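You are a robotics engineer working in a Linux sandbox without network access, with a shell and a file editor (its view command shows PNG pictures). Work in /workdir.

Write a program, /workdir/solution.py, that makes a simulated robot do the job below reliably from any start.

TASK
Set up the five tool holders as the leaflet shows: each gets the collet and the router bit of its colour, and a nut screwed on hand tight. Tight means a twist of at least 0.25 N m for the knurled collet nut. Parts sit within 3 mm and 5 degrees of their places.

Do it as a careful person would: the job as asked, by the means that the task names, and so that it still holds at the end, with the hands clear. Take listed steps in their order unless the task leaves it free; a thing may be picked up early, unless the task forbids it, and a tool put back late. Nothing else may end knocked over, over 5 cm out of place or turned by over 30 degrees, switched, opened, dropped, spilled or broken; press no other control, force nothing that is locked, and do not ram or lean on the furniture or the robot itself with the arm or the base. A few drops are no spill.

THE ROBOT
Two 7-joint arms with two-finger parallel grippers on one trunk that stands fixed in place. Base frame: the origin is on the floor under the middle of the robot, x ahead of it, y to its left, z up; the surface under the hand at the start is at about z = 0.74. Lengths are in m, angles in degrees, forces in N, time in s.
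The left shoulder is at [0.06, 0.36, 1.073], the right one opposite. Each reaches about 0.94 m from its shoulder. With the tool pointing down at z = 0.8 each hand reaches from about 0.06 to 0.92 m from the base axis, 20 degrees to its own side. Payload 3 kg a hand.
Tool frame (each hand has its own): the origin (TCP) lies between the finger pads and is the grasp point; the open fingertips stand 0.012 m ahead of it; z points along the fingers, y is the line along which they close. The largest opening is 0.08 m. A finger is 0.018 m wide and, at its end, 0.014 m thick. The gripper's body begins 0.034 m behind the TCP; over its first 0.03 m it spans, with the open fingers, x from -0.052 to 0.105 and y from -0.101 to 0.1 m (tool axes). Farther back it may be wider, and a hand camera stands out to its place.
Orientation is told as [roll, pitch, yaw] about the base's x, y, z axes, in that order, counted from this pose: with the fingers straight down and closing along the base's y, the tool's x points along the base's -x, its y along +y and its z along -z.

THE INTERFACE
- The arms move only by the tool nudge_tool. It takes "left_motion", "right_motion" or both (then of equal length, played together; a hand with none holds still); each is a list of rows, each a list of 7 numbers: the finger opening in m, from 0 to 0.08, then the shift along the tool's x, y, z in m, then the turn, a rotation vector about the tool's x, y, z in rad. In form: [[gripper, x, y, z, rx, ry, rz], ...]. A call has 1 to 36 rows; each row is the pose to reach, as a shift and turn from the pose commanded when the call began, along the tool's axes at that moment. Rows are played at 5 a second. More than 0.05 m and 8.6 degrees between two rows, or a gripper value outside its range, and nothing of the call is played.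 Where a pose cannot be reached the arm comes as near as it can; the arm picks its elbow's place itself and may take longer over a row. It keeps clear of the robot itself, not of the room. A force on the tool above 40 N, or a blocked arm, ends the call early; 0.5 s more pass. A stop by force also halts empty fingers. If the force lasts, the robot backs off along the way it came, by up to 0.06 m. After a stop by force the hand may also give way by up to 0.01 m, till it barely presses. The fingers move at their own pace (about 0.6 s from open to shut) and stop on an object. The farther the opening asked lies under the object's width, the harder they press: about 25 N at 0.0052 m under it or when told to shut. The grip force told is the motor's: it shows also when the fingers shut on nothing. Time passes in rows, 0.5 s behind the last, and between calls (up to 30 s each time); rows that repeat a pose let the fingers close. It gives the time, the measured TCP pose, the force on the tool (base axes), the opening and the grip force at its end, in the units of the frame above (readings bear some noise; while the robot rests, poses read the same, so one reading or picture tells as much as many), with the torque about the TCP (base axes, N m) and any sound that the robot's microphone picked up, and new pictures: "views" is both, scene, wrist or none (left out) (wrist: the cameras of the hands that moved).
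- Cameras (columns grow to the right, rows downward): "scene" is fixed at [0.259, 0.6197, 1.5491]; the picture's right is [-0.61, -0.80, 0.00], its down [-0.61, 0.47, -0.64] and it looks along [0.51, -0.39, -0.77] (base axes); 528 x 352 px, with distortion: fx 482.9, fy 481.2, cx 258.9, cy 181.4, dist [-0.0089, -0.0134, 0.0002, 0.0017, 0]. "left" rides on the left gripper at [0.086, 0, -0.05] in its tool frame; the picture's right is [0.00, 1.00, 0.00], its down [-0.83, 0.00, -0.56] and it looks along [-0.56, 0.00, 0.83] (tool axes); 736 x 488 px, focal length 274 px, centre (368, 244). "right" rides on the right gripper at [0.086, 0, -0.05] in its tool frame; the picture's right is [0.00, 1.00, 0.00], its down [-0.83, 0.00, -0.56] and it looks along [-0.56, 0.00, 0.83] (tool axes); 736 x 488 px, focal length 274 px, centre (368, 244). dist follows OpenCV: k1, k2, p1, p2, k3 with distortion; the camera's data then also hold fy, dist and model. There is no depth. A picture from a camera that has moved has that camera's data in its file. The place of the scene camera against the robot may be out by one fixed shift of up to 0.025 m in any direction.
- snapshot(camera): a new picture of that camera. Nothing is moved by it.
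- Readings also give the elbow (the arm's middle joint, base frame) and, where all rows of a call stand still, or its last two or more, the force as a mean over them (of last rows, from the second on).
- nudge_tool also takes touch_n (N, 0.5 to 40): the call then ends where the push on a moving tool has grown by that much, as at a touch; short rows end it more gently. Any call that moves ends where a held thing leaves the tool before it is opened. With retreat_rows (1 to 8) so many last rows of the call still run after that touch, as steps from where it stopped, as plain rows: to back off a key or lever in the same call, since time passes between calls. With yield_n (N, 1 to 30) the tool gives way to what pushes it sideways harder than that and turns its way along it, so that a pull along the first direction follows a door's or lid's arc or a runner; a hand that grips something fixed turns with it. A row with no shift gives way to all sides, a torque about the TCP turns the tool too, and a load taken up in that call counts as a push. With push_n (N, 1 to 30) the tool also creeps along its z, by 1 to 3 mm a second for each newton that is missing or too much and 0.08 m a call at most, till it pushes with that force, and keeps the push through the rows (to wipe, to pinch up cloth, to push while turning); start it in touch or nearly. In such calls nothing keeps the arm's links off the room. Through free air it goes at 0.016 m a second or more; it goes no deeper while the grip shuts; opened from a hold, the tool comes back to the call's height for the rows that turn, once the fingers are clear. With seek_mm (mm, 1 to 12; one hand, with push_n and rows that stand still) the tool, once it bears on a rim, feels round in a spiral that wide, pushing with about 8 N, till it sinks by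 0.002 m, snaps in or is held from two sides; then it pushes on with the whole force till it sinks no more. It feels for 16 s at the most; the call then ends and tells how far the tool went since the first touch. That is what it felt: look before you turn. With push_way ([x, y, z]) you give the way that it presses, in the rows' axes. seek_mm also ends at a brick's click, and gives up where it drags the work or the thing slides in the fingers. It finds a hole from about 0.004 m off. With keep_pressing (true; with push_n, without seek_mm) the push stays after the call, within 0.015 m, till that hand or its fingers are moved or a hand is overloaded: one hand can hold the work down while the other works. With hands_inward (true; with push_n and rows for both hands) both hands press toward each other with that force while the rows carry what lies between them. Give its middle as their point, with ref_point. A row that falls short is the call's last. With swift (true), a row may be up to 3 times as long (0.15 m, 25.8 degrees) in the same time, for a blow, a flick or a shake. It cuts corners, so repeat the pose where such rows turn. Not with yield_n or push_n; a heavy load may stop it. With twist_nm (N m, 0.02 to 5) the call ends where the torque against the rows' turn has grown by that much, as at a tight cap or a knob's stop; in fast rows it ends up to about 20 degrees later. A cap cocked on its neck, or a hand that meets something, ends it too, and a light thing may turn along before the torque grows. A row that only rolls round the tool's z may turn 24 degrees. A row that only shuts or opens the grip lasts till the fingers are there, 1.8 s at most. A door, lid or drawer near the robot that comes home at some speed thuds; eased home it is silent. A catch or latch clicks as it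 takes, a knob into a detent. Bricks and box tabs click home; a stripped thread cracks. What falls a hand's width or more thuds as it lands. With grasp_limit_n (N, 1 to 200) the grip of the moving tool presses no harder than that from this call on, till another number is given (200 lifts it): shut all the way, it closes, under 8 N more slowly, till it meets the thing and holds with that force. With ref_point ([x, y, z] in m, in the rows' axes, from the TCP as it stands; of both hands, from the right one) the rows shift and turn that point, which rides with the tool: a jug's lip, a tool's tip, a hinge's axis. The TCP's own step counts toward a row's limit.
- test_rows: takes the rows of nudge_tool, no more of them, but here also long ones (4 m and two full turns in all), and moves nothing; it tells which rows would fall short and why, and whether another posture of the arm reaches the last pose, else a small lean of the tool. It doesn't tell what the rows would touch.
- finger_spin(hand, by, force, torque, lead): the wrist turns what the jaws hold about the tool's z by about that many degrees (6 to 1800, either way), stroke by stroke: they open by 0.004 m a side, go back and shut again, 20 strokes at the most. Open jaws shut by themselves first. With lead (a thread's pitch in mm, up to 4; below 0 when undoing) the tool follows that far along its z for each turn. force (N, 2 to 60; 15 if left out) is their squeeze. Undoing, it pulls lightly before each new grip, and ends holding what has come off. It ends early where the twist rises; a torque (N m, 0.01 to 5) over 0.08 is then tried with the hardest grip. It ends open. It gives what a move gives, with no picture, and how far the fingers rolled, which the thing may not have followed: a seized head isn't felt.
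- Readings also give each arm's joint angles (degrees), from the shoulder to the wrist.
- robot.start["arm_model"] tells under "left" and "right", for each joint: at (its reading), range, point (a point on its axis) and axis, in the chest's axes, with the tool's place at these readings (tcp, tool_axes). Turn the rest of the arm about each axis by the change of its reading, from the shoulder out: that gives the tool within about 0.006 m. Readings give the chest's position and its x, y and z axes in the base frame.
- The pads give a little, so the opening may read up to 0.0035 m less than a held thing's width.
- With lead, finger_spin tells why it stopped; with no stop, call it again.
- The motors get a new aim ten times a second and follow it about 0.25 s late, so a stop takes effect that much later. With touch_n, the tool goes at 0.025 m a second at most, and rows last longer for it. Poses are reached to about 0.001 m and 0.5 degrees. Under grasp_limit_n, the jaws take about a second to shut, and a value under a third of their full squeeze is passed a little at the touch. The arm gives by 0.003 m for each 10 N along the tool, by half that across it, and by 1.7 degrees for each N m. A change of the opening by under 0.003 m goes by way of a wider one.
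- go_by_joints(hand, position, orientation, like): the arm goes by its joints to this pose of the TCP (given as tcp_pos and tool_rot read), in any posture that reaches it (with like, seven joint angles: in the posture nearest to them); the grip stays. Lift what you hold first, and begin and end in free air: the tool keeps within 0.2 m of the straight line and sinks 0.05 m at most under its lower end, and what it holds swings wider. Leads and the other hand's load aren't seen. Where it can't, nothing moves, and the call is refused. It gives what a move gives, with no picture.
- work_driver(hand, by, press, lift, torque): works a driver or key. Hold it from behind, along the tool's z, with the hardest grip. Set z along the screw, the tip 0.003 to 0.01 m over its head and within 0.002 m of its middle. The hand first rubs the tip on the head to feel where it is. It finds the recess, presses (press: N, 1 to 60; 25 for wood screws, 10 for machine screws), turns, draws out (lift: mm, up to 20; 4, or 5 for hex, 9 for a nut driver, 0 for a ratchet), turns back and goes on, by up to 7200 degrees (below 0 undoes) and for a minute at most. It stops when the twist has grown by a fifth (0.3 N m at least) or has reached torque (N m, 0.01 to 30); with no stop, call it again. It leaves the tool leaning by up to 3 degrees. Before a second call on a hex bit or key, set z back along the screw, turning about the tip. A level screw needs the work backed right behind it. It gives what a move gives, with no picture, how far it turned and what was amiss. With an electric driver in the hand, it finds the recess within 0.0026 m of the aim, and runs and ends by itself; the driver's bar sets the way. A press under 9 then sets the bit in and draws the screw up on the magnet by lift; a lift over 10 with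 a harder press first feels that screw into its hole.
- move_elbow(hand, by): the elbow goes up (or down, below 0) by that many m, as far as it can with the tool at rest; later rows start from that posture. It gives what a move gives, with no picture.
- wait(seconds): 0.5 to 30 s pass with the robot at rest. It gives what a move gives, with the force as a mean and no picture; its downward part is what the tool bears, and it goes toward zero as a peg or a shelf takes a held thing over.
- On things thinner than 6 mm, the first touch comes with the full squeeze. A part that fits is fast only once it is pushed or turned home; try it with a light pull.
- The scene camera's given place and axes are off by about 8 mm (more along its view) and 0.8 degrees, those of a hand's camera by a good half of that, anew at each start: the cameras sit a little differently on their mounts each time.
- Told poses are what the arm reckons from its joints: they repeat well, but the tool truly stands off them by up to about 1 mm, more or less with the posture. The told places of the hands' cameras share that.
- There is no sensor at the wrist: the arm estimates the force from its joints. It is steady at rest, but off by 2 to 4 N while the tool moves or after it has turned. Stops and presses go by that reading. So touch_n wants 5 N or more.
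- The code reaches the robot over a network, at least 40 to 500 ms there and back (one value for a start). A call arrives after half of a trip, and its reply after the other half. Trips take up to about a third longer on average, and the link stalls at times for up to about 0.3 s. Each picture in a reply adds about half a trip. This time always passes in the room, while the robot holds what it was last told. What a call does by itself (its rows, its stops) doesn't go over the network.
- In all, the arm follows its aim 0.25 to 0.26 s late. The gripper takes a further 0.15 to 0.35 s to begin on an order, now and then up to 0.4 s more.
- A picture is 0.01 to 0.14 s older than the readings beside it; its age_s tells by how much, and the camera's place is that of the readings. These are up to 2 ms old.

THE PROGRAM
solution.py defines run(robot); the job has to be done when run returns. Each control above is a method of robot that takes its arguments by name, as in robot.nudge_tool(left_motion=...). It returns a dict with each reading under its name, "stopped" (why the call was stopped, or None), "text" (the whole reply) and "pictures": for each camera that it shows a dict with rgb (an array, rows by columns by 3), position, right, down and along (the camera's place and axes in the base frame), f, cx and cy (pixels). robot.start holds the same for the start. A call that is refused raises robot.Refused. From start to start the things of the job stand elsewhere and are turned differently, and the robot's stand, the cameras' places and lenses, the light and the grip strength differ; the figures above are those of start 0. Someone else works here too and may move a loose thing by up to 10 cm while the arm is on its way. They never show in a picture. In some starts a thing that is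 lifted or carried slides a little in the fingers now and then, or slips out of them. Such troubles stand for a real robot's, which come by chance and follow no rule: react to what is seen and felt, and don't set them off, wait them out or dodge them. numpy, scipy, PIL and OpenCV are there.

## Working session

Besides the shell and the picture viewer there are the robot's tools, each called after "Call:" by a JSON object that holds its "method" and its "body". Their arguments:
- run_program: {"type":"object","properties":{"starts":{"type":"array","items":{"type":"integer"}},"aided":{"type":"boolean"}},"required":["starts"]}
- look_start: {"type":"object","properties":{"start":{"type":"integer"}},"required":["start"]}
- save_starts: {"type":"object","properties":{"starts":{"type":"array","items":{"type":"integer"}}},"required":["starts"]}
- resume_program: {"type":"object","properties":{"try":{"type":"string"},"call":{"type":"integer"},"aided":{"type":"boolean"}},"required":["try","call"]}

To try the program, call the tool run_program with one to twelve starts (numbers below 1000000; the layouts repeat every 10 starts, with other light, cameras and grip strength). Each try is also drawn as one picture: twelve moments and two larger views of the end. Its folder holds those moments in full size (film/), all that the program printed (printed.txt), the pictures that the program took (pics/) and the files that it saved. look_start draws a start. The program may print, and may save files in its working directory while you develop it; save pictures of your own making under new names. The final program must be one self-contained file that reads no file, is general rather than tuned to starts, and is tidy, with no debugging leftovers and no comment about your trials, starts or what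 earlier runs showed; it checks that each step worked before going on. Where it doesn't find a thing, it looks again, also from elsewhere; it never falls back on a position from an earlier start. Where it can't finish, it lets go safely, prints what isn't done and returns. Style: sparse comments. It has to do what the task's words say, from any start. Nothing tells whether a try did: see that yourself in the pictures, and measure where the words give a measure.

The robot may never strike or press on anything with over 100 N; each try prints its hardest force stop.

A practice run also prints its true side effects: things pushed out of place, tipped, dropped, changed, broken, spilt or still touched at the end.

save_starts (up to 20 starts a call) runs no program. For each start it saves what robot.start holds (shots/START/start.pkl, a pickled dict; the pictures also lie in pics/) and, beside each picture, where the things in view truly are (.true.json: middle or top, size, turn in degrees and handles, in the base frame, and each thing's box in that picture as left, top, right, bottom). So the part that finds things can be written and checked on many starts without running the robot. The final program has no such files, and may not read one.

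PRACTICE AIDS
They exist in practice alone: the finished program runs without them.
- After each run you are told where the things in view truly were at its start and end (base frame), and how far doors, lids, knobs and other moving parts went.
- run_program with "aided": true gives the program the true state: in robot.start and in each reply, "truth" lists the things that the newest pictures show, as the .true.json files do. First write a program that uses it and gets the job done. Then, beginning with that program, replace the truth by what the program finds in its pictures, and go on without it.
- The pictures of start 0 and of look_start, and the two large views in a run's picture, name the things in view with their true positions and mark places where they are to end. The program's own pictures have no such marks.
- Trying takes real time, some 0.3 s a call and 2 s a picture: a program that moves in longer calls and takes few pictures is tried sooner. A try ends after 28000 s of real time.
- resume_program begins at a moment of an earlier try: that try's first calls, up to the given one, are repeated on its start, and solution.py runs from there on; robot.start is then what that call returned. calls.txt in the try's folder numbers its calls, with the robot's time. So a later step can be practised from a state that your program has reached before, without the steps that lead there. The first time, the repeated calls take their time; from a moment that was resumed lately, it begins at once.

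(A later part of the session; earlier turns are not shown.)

```bash
cd /workdir; cat src/d_find.py
```

```text
# Fitting a part's pose

class Patch:
    """What one view shows around a point, redrawn as by a camera aimed at that point."""

    def __init__(self, view, point, part, solids, pixel):
        self.origin, self.axes = view.origin, basis(unit(point - view.origin))
        away = np.linalg.norm(point - view.origin)
        self.half = int((part.size + abs(part.head) + 0.014) / pixel)
        self.f, self.pixel, self.weight = away / pixel, pixel, 1 / away
        n = 2 * self.half + 1

        def rays(count):
            u, v = np.meshgrid(*[(np.arange(count) + 0.5) * n / count - 0.5 - self.half] * 2)
            return np.dstack([u / self.f, v / self.f, np.ones_like(u)]) @ self.axes.T

        pixels = view.project(self.origin + rays(n))
        along = self.origin + rays(32)[..., None, :] * (away - np.arange(-0.028, min(0.15, away), 0.006))[:, None]
        alike = [s for s in solids if s.colour == part.colour and (s.kind != 'holder' or point[2] < RIM - 0.005)]
        gaps = np.minimum(distance_to(solids, along[:, :, 6:], 0.008).min(-1),
                          distance_to(alike, along[:, :, :6], 0.008).min(-1))
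        self.open = (cv2.resize(gaps, (n, n)) > 0.0015) & (sample(view.mask, pixels) > 0)
        rgb = view.colours(pixels)
        self.own = likeness(rgb, part.colour) * self.open
        steel = cv2.morphologyEx(likeness(rgb, 'steel'), cv2.MORPH_TOPHAT, np.ones((int(0.028 / pixel),) * 2))
        self.gains = [(2 * self.own - 1 if finish == part.colour else 0.35 * steel - 0.1 - 0.3 * self.own)
                      * self.open for finish, _ in part.sections]
        smooth = cv2.GaussianBlur(np.log(rgb + 0.15), (0, 0), 1.0)
        dx, dy = (cv2.Sobel(smooth, -1, *order, scale=1 / 8) for order in ((1, 0), (0, 1)))
        strength = (dx * dx + dy * dy).mean(-1) + 0.04 ** 2
        self.edges = np.dstack([(dy * dy - dx * dx).mean(-1), -2 * (dx * dy).mean(-1)])
        self.edges *= (self.open * 2.5 / strength ** 0.8)[..., None].astype(np.float32)

    def project(self, points):
        q = (points - self.origin) @ self.axes
        return q[..., :2] / q[..., 2:] * self.f + self.half

    def draw(self, part, points):
        """Masks of the part's sections as this view would see them."""
        drawing = np.zeros(self.own.shape, np.uint8)
        pixels = np.rint(self.project(points) * 16).astype(np.int32)
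        ends = np.cumsum([0] + [len(CIRCLE) * len(rings) for _, rings in part.sections])
        order = range(len(part.sections))
        for i in order if (self.origin - part.at(part.head)) @ part.axis > 0 else reversed(order):
            cv2.fillConvexPoly(drawing, cv2.convexHull(pixels[ends[i]:ends[i + 1]]), i + 1, shift=4)
        return [(drawing == i + 1).view(np.uint8) for i in order]

    def lines(self, part, points):
        """Pieces of the part's outline and of the bore in its visible end, as pairs of pixels."""
        if part.kind == 'bit':
            side = unit(cross(part.axis, self.origin - part.centre))
            return self.project(np.array([[part.at(h) + s * r * side for h, r in part.profile[:2]] for s in (1, -1)]))
        loops = [cv2.convexHull(np.float32(self.project(points)))[:, 0]]
        for end, sign in ((0, -1), (-1, 1)):
            height = part.profile[end, 0]
            if sign * unit(self.origin - part.at(height)) @ part.axis > 0.25:
                circle = CIRCLE @ basis(part.axis).T
                loops.append(self.project(part.at(height) + part.bores[end] * circle))
        return np.concatenate([loop[np.arange(len(loop))[:, None] - (0, 1)] for loop in loops])

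    def score(self, part, points):
        area = sum(cv2.mean(gain, mask)[0] * cv2.countNonZero(mask)
                   for gain, mask in zip(self.gains, self.draw(part, points)))
        lines = self.lines(part, points)
        way = lines[:, 1] - lines[:, 0]
        along = np.linspace(0, 1, 41 if part.kind == 'bit' else 11)[1::2, None]
        found = sample(self.edges, lines[:, :1] + along * way[:, None]).mean(1)
        dx, dy = way.T
        length = ((found[:, 0] * (dx * dx - dy * dy) + found[:, 1] * 2 * dx * dy) / (np.hypot(dx, dy) + 1e-6)).sum()
        return 1e4 * self.pixel * (area * self.pixel * (0.4 if part.kind == 'nut' else 1) + 0.002 * length)


class Fit:
    """Compares poses of a part with what several views show near a point."""

    def __init__(self, part, point, views, solids, pixel=0.0006):
        self.patches = [Patch(view, point, part, solids, pixel) for view in views]
        self.weights = np.array([p.weight for p in self.patches]) / sum(p.weight for p in self.patches)

    def score(self, part):
        points = part.points()
        sunk = max(0, TABLE - points[:, 2].min() - 0.002)
        return self.weights @ [patch.score(part, points) for patch in self.patches] - sunk / 0.004

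    def quality(self, part):
        """Share of the part's outline that has its colour, less the share of a rim around it that has."""
        points, k = part.points(), [finish for finish, _ in part.sections].index(part.colour)
        sums = np.zeros((2, 2))
        for patch in self.patches:
            inside = patch.draw(part, points)[k]
            rim = cv2.dilate(inside, np.ones((15, 15))) - cv2.dilate(inside, np.ones((5, 5)))
            sums += [[(patch.own * m).sum(), (patch.open * m).sum() + 40] for m in (inside, rim)]
        return sums[0, 0] / sums[0, 1] - sums[1, 0] / sums[1, 1]

    def refine(self, part, freedom, step=0.002, rounds=300):
        """Best pose nearby; freedom names which of x, y, z, t(ilt) and h(eading) may change."""
        head, sideways = part.at(part.head), basis(part.axis)[:, :2]
        free = np.eye(5)[['xyzth'.index(name) for name in freedom]] * step

        def pose(x):
            x = np.clip(x @ free, -0.012, 0.012)
            axis = unit(part.axis + sideways @ x[3:] * 50)
            return part.posed(head + x[:3] - part.head * axis, axis)

        simplex = np.vstack([np.zeros(len(free)), np.eye(len(free)) - 0.3])
        return pose(minimize(lambda x: -self.score(pose(x)), simplex[0], method='Nelder-Mead',
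                             options=dict(initial_simplex=simplex, xatol=0.04, fatol=1, maxfev=rounds)).x)


def in_sight(point, origin, solids):
    way = unit(origin - point)
    return way[2] > 0.5 and distance_to(solids, point + np.arange(0.01, 0.15, 0.006)[:, None] * way).min() > 0


def best_views(views, point, count, solids=()):
    """Near, steep and clear views of a point, from directions that differ."""
    usable = [v for v in views if v.sees(point + 0.012 * CIRCLE[::6]).all() and in_sight(point, v.origin, solids)]
    chosen = []

    def cost(view):
        way = view.origin - point
        apart = min([angle(unit(way), unit(c.origin - point)) for c in chosen] + [40])
        return np.linalg.norm(way) / unit(way)[2] ** 0.5 * (2 - apart / 40)

    while usable and len(chosen) < count:
        chosen.append(min(usable, key=cost))
        usable.remove(chosen[-1])
    return chosen


def directions(step):
    for tilt in range(0, 181, step):
        for heading in np.linspace(0, 360, int(360 / step * np.sin(np.radians(tilt))) + 1, endpoint=False):
            yield about(UP, heading) @ about(Y, tilt) @ UP


def fit_part(part, point, views, solids):
    """Pose of a part whose coloured section is near a point, however it lies; with its score and quality."""
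    fit, rough = Fit(part, point, views, solids), Fit(part, point, views, solids, pixel=0.0014)
    upright = rough.refine(part.posed(point - part.head * UP, UP), 'xyz', 0.003, 60)
    head = (point + upright.at(part.head)) / 2 if rough.score(upright) > 0 else point.copy()
    head[2] = max(head[2], TABLE + 0.008)
    starts = []
    for guess in sorted((part.posed(head - part.head * a, a) for a in directions(18)), key=rough.score)[::-1]:
        if len(starts) < 2 and all(abs(guess.axis @ s.axis) < 0.75 for s in starts):
            starts.append(rough.refine(guess, 'xyzth', 0.003, 90))
    best = max(starts, key=rough.score)
    flipped = rough.refine(best.posed(best.at(2 * part.head), -best.axis), 'xyzth', 0.003, 90)
    options = [(1.0, fit.refine(max(best, flipped, key=rough.score), 'xyzth', rounds=200)),
               (1.06, fit.refine(upright, 'xyz'))]
    for pose, tilt in product((upright, best, flipped), RESTS[part.kind]):
        rest = pose.resting(tilt)
        if np.linalg.norm(rest.at(part.head) - pose.at(part.head)) < 0.007 and (
                angle(rest.axis, pose.axis) < 20 or pose is upright and tilt == 180):
            options.append((1.15, fit.refine(rest, 'xyh' if tilt % 180 else 'xy')))
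    best = max(options, key=lambda option: option[0] * fit.score(option[1]))[1]
    return best, fit.score(best), fit.quality(best)


# Finding things

class Votes:
    """For a grid of points over the table, the share of views in which each has each finish."""
    STEP = 0.004

    def __init__(self, views, low=(0.44, -0.7), high=(1.04, 0.9)):
        self.low = np.r_[low[:2], TABLE]
        self.shape = (*np.rint((high[:2] - self.low[:2]) / self.STEP).astype(int), 40)
        self.level = level = self.point(np.moveaxis(np.indices((*self.shape[:2], 1)), 0, -1)[:, :, 0])
        counts = np.zeros((len(FINISHES) + 1, *self.shape), np.uint16)
        for view in views:
            away = np.linalg.norm(view.origin - level, axis=-1)
            weight = (ramp((view.origin[2] - TABLE) / away, 0.4, 0.8) * 7 / away).astype(np.uint8)
            lens = np.array([[view.f, 0, view.middle[0]], [0, view.f, view.middle[1]], UP]) @ view.axes.T
            labels = np.dstack([cv2.warpPerspective(
                view.labels, lens @ np.c_[self.STEP * Y, self.STEP * X, self.point((0, 0, k)) - view.origin],
                self.shape[1::-1], flags=cv2.INTER_NEAREST | cv2.WARP_INVERSE_MAP) for k in range(self.shape[2])])
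            for i, count in enumerate(counts):
                count += (labels == i + 1) * weight[..., None]
        self.share = dict(zip(FINISHES, counts[1:] / np.maximum(counts.sum(0), 40).astype(np.float32)))

    def point(self, index):
        return self.low + self.STEP * np.asarray(index)

    def layer(self, finish, height):
        return self.share[finish][..., round((height - TABLE) / self.STEP)]

    def peaks(self, finish, solids):
        """Places on the table or near a known solid where views agree on a finish, the clearest first."""
        share = self.share[finish].copy()
        where = np.argwhere(share > 0.15)
        if len(where):
            gaps = distance_to(solids, self.point(where), 0.075)
            share[tuple(where[(gaps < 0.004) | (gaps > 0.07) & (where[:, 2] > 13)].T)] = 0
        width, apart, least = ((9, 9, 5), 9, 0.55) if finish == 'black' else (3, 11, 0.25)
        share = ndimage.uniform_filter(share ** 2, width, mode='constant')
        share = ndimage.gaussian_filter(share, 0.8, mode='constant') ** 0.5
        tops = np.argwhere((share == ndimage.maximum_filter(share, apart)) & (share > least))
        return [self.point(t) for t in sorted(tops, key=lambda t: -share[tuple(t)])]


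def find_mat(votes):
    """Outline of the table."""
    _, regions, stats, _ = cv2.connectedComponentsWithStats(np.uint8(votes.layer('mat', TABLE) > 0.6))
    if len(stats) < 2:
        raise Trouble('the table is not in sight')
    cells = np.argwhere(regions == 1 + stats[1:, cv2.CC_STAT_AREA].argmax())
    middle, sides, heading = cv2.minAreaRect(np.float32(cells))
    return Box(votes.point((*middle, 0)), np.r_[votes.STEP * np.array(sides) / 2, 1], about(UP, heading))


def rings_in(image, radius, width):
    """How well each pixel is the middle of a bright ring."""
    reach = int(radius + 6 * width)
    off = np.hypot(*np.mgrid[-reach:reach + 1, -reach:reach + 1]) - radius
    narrow, wide = np.exp(-(off / width) ** 2), np.exp(-(off / width / 2.2) ** 2)
    return cv2.filter2D(image, -1, narrow / narrow.sum() - wide / wide.sum())


def find_rim(point, views):
    grid = point + np.moveaxis(np.mgrid[-70:71, -70:71, :1], 0, -1)[:, :, 0] * 0.0005
    grey = np.mean([np.log(v.colours(v.project(grid)).mean(-1) + 0.3) for v in views], 0)
    near = np.linalg.norm(grid - point, axis=-1) < 0.007
    return grid[near][rings_in(grey, 36, 3.2)[near].argmax()]


def find_rack(votes, views, table):
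    """The five holders, told by their coloured bands, and the boxes of the rack under them."""
    rims = {}
    for colour in HUES:
        point = votes.level[table][rings_in(votes.layer(colour, BAND).clip(0, 0.4), 4.6, 1.3)[table].argmax()]
        point = np.r_[point[:2], RIM]
        rims[colour] = find_rim(point, best_views(views, point, 10) or views)
    colours = sorted(rims, key=lambda c: rims[c][1])
    steps, centres = np.arange(-2, 3)[:, None] * PITCH, np.array([rims[c] for c in colours])
    middle, along = centres.mean(0), unit((steps * centres).sum(0) * [1, 1, 0])
    if abs(centres - middle - steps * along).max() > 0.004:
        raise Trouble('the five holders are not in sight')
    R, foot = np.c_[np.cross(along, UP), along, UP], np.r_[middle[:2], TABLE]
    labels = [Box(foot + R @ (-.031, s, .027), (.002, .036, .013), R, c) for c, s in zip(colours, steps[:, 0])]
    return ([Part('holder', c, np.r_[middle[:2], BAND] + s * along) for c, s in zip(colours, steps)],
            [Box(foot, (.033, .209, .046), R), Box(foot, (.036, .225, .005), R), *labels])


def regions_of(votes, mask, least):
    count, regions, stats, _ = cv2.connectedComponentsWithStats(np.uint8(mask))
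    return [regions == i for i in range(1, count) if stats[i, cv2.CC_STAT_AREA] * votes.STEP ** 2 > least]


def find_blocks(votes, table):
    """Boxes around the wooden things; each ends at the height where views begin to see past it."""
    wood = (votes.share['wood'] > 0.25) & (votes.share['mat'] < 0.12)
    wood = ndimage.binary_opening(ndimage.binary_closing(wood, np.ones((5, 5, 1))), np.ones((3, 3, 1)))
    for region in regions_of(votes, wood[..., 3] & table, 0.001):
        top = np.flatnonzero(wood[region].mean(0) > 0.85).max()
        cells = np.argwhere(ndimage.binary_dilation(region, iterations=3))
        face = ndimage.grey_closing(votes.share['wood'][..., top], 7)[tuple(cells.T)]
        face -= 0.72 * np.percentile(face, 80)

        def box(x):
            return Box(votes.point((*x[:2], 0)), votes.STEP * np.r_[x[2:4] / 2, top + 0.5], about(UP, x[4]))

        start = np.hstack(cv2.minAreaRect(np.float32(np.argwhere(region))))
        yield box(minimize(lambda x: face @ np.tanh(box(x).distance(votes.level[tuple(cells.T)]) / 0.002), start,
                           method='Nelder-Mead', options=dict(initial_simplex=start - np.eye(6, 5), xatol=0.1)).x)


def find_leaflets(votes, free):
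    """Boxes that lean back from the lower edge of each standing leaflet."""
    paper = ndimage.binary_closing(free & (votes.layer('paper', TABLE) > 0.4), np.ones((3, 3)))
    for region in regions_of(votes, ndimage.binary_opening(paper, np.ones((5, 5))), 0.003):
        columns = np.flatnonzero(region.any(0))
        edge = np.float32(np.c_[region.argmax(0)[columns], columns])
        dx, dy, x, y = cv2.fitLine(edge, cv2.DIST_L1, 0, 0.01, 0.01).ravel()
        along = np.array([dx, dy, 0]) * np.sign(dy)
        span = (edge - (x, y)) @ along[:2] * votes.STEP
        R = about(along, 33) @ np.c_[np.cross(along, UP), along, UP]
        half = np.array([0.06, np.ptp(span) / 2 + 0.004, 0.17])
        yield Box(votes.point((x, y, 0)) + R @ [half[0] - 0.002, (span.min() + span.max()) / 2, half[2]], half, R)



class World:
    """What is known of the table and the things on it."""

    def __init__(self, views):
        votes = Votes(views)
        self.mat = find_mat(votes)
        self.table = distance_to([self.mat], votes.level) < -0.01
        self.holders, self.rack = find_rack(votes, views, self.table)
        self.others, self.parts = [], []
        self.update(views, votes)

    def solids(self, but=None):
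        return [*self.holders, *self.rack, *self.others, *(p for p in self.parts if p is not but)]

    def missing(self, colour):
        kinds = [p.kind for p in self.parts if p.colour == colour]
        return ['nut'] * (len(kinds) < 5) if colour == 'black' else [k for k in ('collet', 'bit') if k not in kinds]

    def fitted(self, kind, holder):
        return next((p for p in self.parts if p.kind == kind and p.holder is holder), None)

    def shows(self, part, views, freedom='xy', within=0.006):
        """Whether the part is still where it was; its place is brought up to date."""
        views = best_views(views, part.at(part.head), 4, self.rack)
        if not views:
            return False
        fit = Fit(part, part.at(part.head), views, self.solids(part))
        found = fit.refine(part, freedom)
        if fit.quality(found) < 0.4 or np.linalg.norm(found.centre - part.centre) > within:
            return False
        if part.kind == 'nut' and fit.score(found) < fit.score(found.posed(found.centre, -found.axis)):
            return False
        part.centre, part.axis = found.centre, found.axis
        return True

    def update(self, views, votes):
        behind = self.table & (distance_to(self.rack, votes.level, 0.05) > 0.04)
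        self.others = [*find_blocks(votes, self.table), *find_leaflets(votes, behind)]
        self.parts = [p for p in self.parts if p.holder or p.tilt() < 1 and self.shows(p, views)]
        self.search(views, votes)

    def search(self, views, votes):
        """Adds those of the missing parts that the views show."""
        for colour in ('black', *HUES):
            tried = [np.zeros(3)]
            while self.missing(colour) and len(tried) < 12:
                point = next((p for p in votes.peaks(colour, self.solids()) if distance_to([self.mat], p) < 0.02
                              and np.linalg.norm(p - tried, axis=1).min() > 0.015), None)
                if point is None:
                    break
                tried.append(point)
                chosen = best_views(views, point, 4, self.solids())
                if len(chosen) > 1:
                    part, _, quality = max((fit_part(Part(kind, colour, point), point, chosen, self.solids())
                                            for kind in self.missing(colour)), key=lambda found: found[1])
                    if quality > (0.5 if colour == 'black' else 0.42) and self.bears(part):
                        self.parts.append(part)

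    def bears(self, part):
        """Whether a part can be where it seems to be: it neither floats nor is sunk in the rack."""
        points = part.points()
        gap = min(part.lowest() - TABLE, distance_to(self.solids(part), (points + points[::-1, None]) / 2).min())
        return gap < 0.012 and distance_to(self.rack, part.at(part.head)) > 0.003
```

```bash
cd /workdir; cat src/e_arm.py src/f_plan.py
```

```text
# The arms

OPEN = 0.08
BODY_GAP, FINGER_GAP = 0.004, 0.0012
WRIST = np.vstack([Box((.022, 0, -.22), (.066, .046, .06)).surface(0.014),
                   *(np.array([.088, y, -.21]) + 0.053 * CIRCLE[:, [0, 2, 1]] for y in np.arange(-.13, .05, .014))])


@lru_cache(None)
def hand_cloud(opening, spacing=0.005):
    """Points on the hand, and the gap that each has to keep."""
    clouds = [box.surface(spacing * (1 if i < 6 else 1.7)) for i, box in enumerate(hand_boxes(opening))]
    return np.vstack(clouds), np.repeat([FINGER_GAP] * 6 + [BODY_GAP] * 8, [len(c) for c in clouds])


class Arm:
    def __init__(self, robot, name):
        self.robot, self.name, self.side = robot, name, 1 if name == 'left' else -1
        self.shoulder = robot.start['chest position'] + np.array([0.06, 0.36 * self.side, 0])
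        self.home = Pose(np.array([0.48, 0.52 * self.side, TABLE + 0.3]), hand_frame())
        self.mount, self.white, self.grip, self.held_width = np.zeros(6), np.ones(3), OPEN, 0
        self.read(robot.start)

    def read(self, reply):
        def value(key):
            return np.array(reply[f'{self.name}_{key}'], float)

        R = Rotation.from_euler('xyz', value('tool_rot'), degrees=True).as_matrix() @ hand_frame()
        self.pose, self.width = Pose(value('tcp_pos'), R), float(value('width'))
        self.force, self.torque = value('force'), value('wrist_torque')
        return reply

    def bearing(self, point):
        way = point - self.shoulder
        return np.degrees(np.arctan2(way[..., 1], way[..., 0]))

    def twist(self, pose):
        """About where the last joint stands; like overreach and effort, this also takes many poses at once."""
        R = pose.R
        yaw = np.degrees(np.arctan2(-R[..., 1, 0] - R[..., 0, 1], R[..., 1, 1] - R[..., 0, 0]))
        return ((yaw - self.bearing(pose.p)) * self.side + 225) % 360 - 225

    def overreach(self, pose):
        """How much too far from the shoulder the wrist would be."""
        z = pose.R[..., 2]
        way = pose.p - 0.2104 * z - self.shoulder
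        along = (way * z).sum(-1)
        return np.hypot(along, np.sqrt(abs((way * way).sum(-1) - along ** 2)) - 0.088) - 0.715

    def effort(self, pose):
        over, twist, tilt = self.overreach(pose), self.twist(pose), np.arccos(np.clip(-pose.R[..., 2, 2], -1, 1))
        possible = (over < 0) & (-195 < twist) & (twist < 105) & (tilt < np.radians(72))
        return np.where(possible, abs(twist) / 250 + tilt ** 2 + ramp(over, -0.025, 0), np.inf)

    def split(self, pose):
        """A pose as place, lean and yaw."""
        return np.r_[pose.p, swing(-UP, pose.R[:, 2]), self.bearing(pose.p) + self.side * self.twist(pose)]

    def wrist(self, pose):
        """Points on the wrist, for an elbow that stands upright."""
        z = pose.R[:, 2]
        way = pose.p - 0.2104 * z - self.shoulder
        bend = np.degrees(np.arccos(min(1, 1 + self.overreach(pose) / 0.72)))
        y = unit(cross(about(unit(cross(UP, way)), 12 + 0.9 * bend) @ way, z))
        return pose.p + WRIST @ [cross(y, z), self.side * y, z]

    def within_reach(self, pose):
        while self.overreach(pose) > 0:
            pose = shifted(pose, 0.003 * unit((self.shoulder - pose.p) * [1, 1, 0]))
        return pose

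    def between(self, a, b, step=0.04, degrees=7.5):
        u, v = self.split(a), self.split(b)
        d = v - u
        count = max(np.linalg.norm(d[:3]) / step, (np.degrees(np.linalg.norm(d[3:6])) + abs(d[6])) / degrees)
        return [Pose(w[:3], hand_frame(w[6], w[3:6])) for w in np.linspace(u, v, int(count) + 2)[1:]]

    def rows(self, poses):
        p, R = self.pose
        rows, turned = [], np.zeros(3)
        for pose in poses:
            short = Rotation.from_matrix(R.T @ pose.R).as_rotvec()
            turned = min((short, short - 2 * np.pi * unit(short)), key=lambda v: np.linalg.norm(v - turned))
            rows.append(np.r_[self.grip, (pose.p - p) @ R, turned].tolist())
        return {f'{self.name}_motion': rows}

    def reaches(self, pose):
        above = self.within_reach(shifted(pose, 0.06 * UP))
        reply = self.robot.test_rows(**self.rows(self.between(self.pose, above, 0.1, 20) + [pose]))
        return 'short' not in reply['text']

    def play(self, poses, **options):
        """Goes through the poses; tells why the arm stopped early, if it did."""
        for i in range(0, len(poses), 22):
            stopped = self.read(self.robot.nudge_tool(**self.rows(poses[i:i + 22]), **options))['stopped']
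            if self.held_width and self.width < self.held_width / 2:
                self.held_width = 0
                raise Trouble('the part slipped out of the fingers')
            if stopped:
                return stopped

    def move(self, *poses, step=0.04):
        """A move through free air."""
        stopped = self.play([q for a, b in zip((self.pose, *poses), poses) for q in self.between(a, b, step)])
        if stopped or np.linalg.norm(self.pose.p - poses[-1].p) > 0.01:
            raise Trouble(stopped or f'the {self.name} arm fell short')

    def feel(self, pose, force=7, step=0.004):
        """A slow move that ends at a touch; tells whether there was one."""
        return bool(self.play(self.between(self.pose, pose, step), touch_n=force))

    def stay(self, rows=1, **options):
        return self.read(self.robot.nudge_tool(**{f'{self.name}_motion': [[self.grip] + [0] * 6] * rows}, **options))

        self.grip, self.held_width = opening, 0
        self.stay(2)

    def look(self):
        view = View(self.stay(views='wrist')['pictures'][self.name], self.pose, self.width)
        view.place(self.mount)
        view.white = self.white
        return view

    def travel(self, goal, solids, load=np.zeros((0, 3)), vias=()):
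        """Goes up, across and down to the goal, or as near above it as keeps hand and load clear."""
        points = np.vstack([hand_cloud(round(max(self.width, self.grip), 2), 0.008)[0], load])
        corners = np.array([self.pose.p, *vias, goal.p])[:, :2]
        lengths = np.r_[0, np.cumsum(np.linalg.norm(np.diff(corners, axis=0), axis=1) + 1e-6)]
        turning = [self.pose] + self.between(self.pose, Pose(self.pose.p + lengths[-1] * UP, self.pose.R), 0.015)
        count = max(len(turning), len(self.between(self.pose, goal, 1.0, 6)) + 1)
        poses = []
        for w, way in zip(np.linspace(self.split(self.pose), self.split(goal), count),
                          np.linspace(0, lengths[-1], count)):
            z = min(self.pose.p[2], goal.p[2]) if len(load) and 0 < way < lengths[-1] else w[2]
            pose = Pose(np.r_[[np.interp(way, lengths, c) for c in corners.T], z], hand_frame(w[6], w[3:6]))
            poses.append(self.lifted(pose, points, solids))
        heights = ndimage.maximum_filter1d([pose.p[2] for pose in poses], 3)
        heights = np.minimum(np.maximum.accumulate(heights), np.maximum.accumulate(heights[::-1])[::-1])
        route = [self.within_reach(shifted(pose, (z - pose.p[2]) * UP)) for pose, z in zip(poses, heights)]
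        self.move(route[0], *route, route[-1], poses[-1], step=0.025)

    def lifted(self, pose, points, solids):
        while True:
            pose = self.within_reach(pose)
            cloud = np.vstack([pose.p + points @ pose.R.T, self.wrist(pose)])
            missing = max(TABLE + 0.03 - cloud[:, 2].min(), 0.015 - distance_to(solids, cloud, 0.015).min())
            if missing < 0.001 or pose.p[2] > TABLE + 0.35:
                return pose
            pose = shifted(pose, max(missing, 0.006) * UP)

    def park(self, solids):
        self.travel(self.home, solids)
        with suppress(self.robot.Refused):
            self.read(self.robot.go_by_joints(hand=self.name, position=self.home.p.tolist(), orientation=[0, 0, 0],
                                              like=[-21, -5, 0, 130, 0, 55, -21]))


# Choosing how to move a part

Grasp = namedtuple('Grasp', 'cost pose opening')
Stance = namedtuple('Stance', 'cost pose')
Move = namedtuple('Move', 'cost arm grasp pick place goal')
NO_STANCE = Stance(np.inf, None)
GRIP_HEIGHTS = {'collet': {0.016: 0, 0.003: 1}, 'bit': {0.024: 0, 0.036: 0.7}, 'nut': {0.015: 0, 0.005: 0, -0.008: 1}}
RELEASE_GAPS = {'collet': 0.009, 'bit': 0.02, 'nut': 0.011}


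@lru_cache(None)
def grasps_for(kind, colour):
    """Poses of the hand in a part's frame, the plainest first."""
    part, poses, grasps = Part(kind, colour, np.zeros(3)), [], []
    pitches = [a for a in range(-175, 181, 5) if a % 10 == 0 or abs(a) < 60]
    for (height, cost), pitch, aside in product(GRIP_HEIGHTS[kind].items(), pitches, (0, .003, .006, .0085, .011)):
        if not aside or 20 <= abs(pitch) <= 160 and (kind == 'bit' or aside < 0.007):
            pose = Pose(height * UP + aside * np.sign(pitch) * X, about(Y, pitch) @ hand_frame())
            poses.append((cost + abs(pitch) / 60 + 150 * aside, pose, 2 * part.radius))
    if kind != 'bit':
        poses += [(4, Pose(-0.003 * about(X, a)[:, 2], about(X, a)), part.top - part.bottom) for a in (90, -90)]
    for (cost, pose, width), (room, extra) in product(poses, ((0.02, 0), (0.01, 0.8))):
        points, gaps = hand_cloud(round(width + room, 3))
        if (part.distance(pose.p + points @ pose.R.T) > gaps).all():
            grasps.append(Grasp(cost + extra, pose, round(width + room, 3)))
    return sorted(grasps, key=lambda grasp: grasp.cost)


def seat_of(kind, holder):
    seat = Part(kind, 'black' if kind == 'nut' else holder.colour, np.r_[holder.centre[:2], SEATS[kind]])
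    seat.holder = holder
    return seat


class Planner:
    """Finds an arm and a grasp that take a part from one pose to another among some solids."""

    def __init__(self, arms, solids, limit=np.inf):
        self.arms, self.solids, self.limit, self.stances, self.refused = arms, solids, limit, {}, []

    def is_refused(self, arm, pose):
        return any(arm is other and np.linalg.norm(pose.p - bad.p) < 0.025 and abs(pose.R - bad.R).max() < 0.08
                   for other, bad in self.refused)

    def stance(self, arm, grasp, part, placing):
        """The best turn of a grasp about the part's axis."""
        key = arm.name, id(grasp), placing, *part.centre, *part.axis
        known = self.stances.get(key)
        if not known or known.pose and self.is_refused(arm, known.pose):
            known = self.stances[key] = self.find_stance(arm, grasp, part, placing)
        return known

    def release_gap(self, grasp, seat):
        """How far short of its seat the hand has to let go of a part."""
        points, gaps = hand_cloud(grasp.opening)
        points = seat.centre + grasp.pose.p + points @ grasp.pose.R.T
        stack = [s for s in self.solids if s.holder is seat.holder]
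        return next((gap for gap in np.linspace(0.001, RELEASE_GAPS[seat.kind], 6)
                     if (distance_to(stack, points + gap * UP) > gaps).all()), None)

    def find_stance(self, arm, grasp, part, placing):
        seating = placing and part.holder
        gap = self.release_gap(grasp, part) if seating else 0.002 * placing
        if gap is None:
            return NO_STANCE
        frames = basis(part.axis) @ SPINS
        poses = Pose(part.centre + gap * UP + frames @ grasp.pose.p, frames @ grasp.pose.R)
        corners, gaps = hand_cloud(grasp.opening, 1.0)
        costs = arm.effort(poses) + 50 * gap + 3 * abs(poses.R[:, 2, 1])
        costs[(poses.p[:, 2:] + poses.R[:, 2] @ corners.T - gaps).min(1) < TABLE] = np.inf
        solids = [s for s in self.solids if s is not part and not (seating and s.holder is part.holder)]
        points, gaps = hand_cloud(grasp.opening)
        gaps, best = np.r_[gaps, [BODY_GAP] * len(WRIST)], NO_STANCE
        for i in np.argsort(costs):
            pose = Pose(poses.p[i], poses.R[i])
            if costs[i] >= min(best.cost - 0.1, self.limit - grasp.cost):
                break
            if self.is_refused(arm, pose):
                continue
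            cloud, slack = np.vstack([pose.p + points @ pose.R.T, arm.wrist(pose)]), 3
            for k, solid in enumerate(solids):
                slack = min(slack, (distance_to([solid], cloud, 0.012) / gaps).min())
                if slack < 1:
                    solids.insert(0, solids.pop(k))
                    break
            else:
                best = min(best, Stance(costs[i] + 0.4 * (3 - slack), pose), key=lambda stance: stance.cost)
        return best

    def cheapest_move(self, start, goal):
        best, limit = None, self.limit
        for grasp, arm in product(grasps_for(start.kind, start.colour), self.arms):
            if grasp.cost >= limit - 0.2:
                break
            if grasp.cost + self.stance(arm, grasp, *((goal, True) if goal.holder else (start, False))).cost < limit:
                pick, place = self.stance(arm, grasp, start, False), self.stance(arm, grasp, goal, True)
                if grasp.cost + pick.cost + place.cost < limit:
                    limit = grasp.cost + pick.cost + place.cost
                    best = Move(limit, arm, grasp, pick.pose, place.pose, goal)
        return best

    def move(self, start, goal):
        """The cheapest move that the robot confirms it can reach, or None."""
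        while move := self.cheapest_move(start, goal):
            short = [(move.arm, pose) for pose in (move.pick, move.place) if not move.arm.reaches(pose)]
            if not short:
                return move
            self.refused += short

    def free_spots(self, part, holder, mat):
        """Roomy places on the table that are near the part, its holder and both arms."""
        grid = np.mgrid[0.5:0.9:0.015, -0.6:0.7:0.015, :1].reshape(3, -1).T + (TABLE + 0.015) * UP
        room = np.minimum(distance_to(self.solids, grid, 0.085), -mat.distance(grid))
        cost = (np.linalg.norm(grid - part.centre, axis=1) + np.linalg.norm(grid - holder.centre, axis=1)
                + np.max([np.linalg.norm(grid - arm.shoulder, axis=1) for arm in self.arms], 0) - 12 * room)
        cost[room < 0.05] = np.inf
        for _ in range(4):
            spot = grid[cost.argmin()]
            if cost.min() < np.inf:
                yield spot
            cost[np.linalg.norm(grid - spot, axis=1) < 0.09] = np.inf

    def relay(self, part, seat, mat, onward):
        """A move to a place on the table from which the onward planner does better, or None."""
        tilts = {'collet': (0, 82, 108, 180), 'bit': (88,), 'nut': (0, 90, 100, 180)}[part.kind]
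        fallbacks = []
        for tilt, spot in product(tilts, list(self.free_spots(part, seat.holder, mat))):
            for heading in (180, 150, 210, 0) if tilt % 180 else (0,):
                rest = part.posed(spot, about(UP, heading) @ X).resting(tilt)
                rest.centre[:2] = spot[:2]
                differs = np.linalg.norm(rest.centre - part.centre) > 0.04 or angle(rest.axis, part.axis) > 45
                if differs and self.cheapest_move(part, rest):
                    fallbacks.append(rest)
                    if onward.move(rest, seat) and (move := self.move(part, rest)):
                        return move
        return next(filter(None, (self.move(part, rest) for rest in fallbacks)), None)
```

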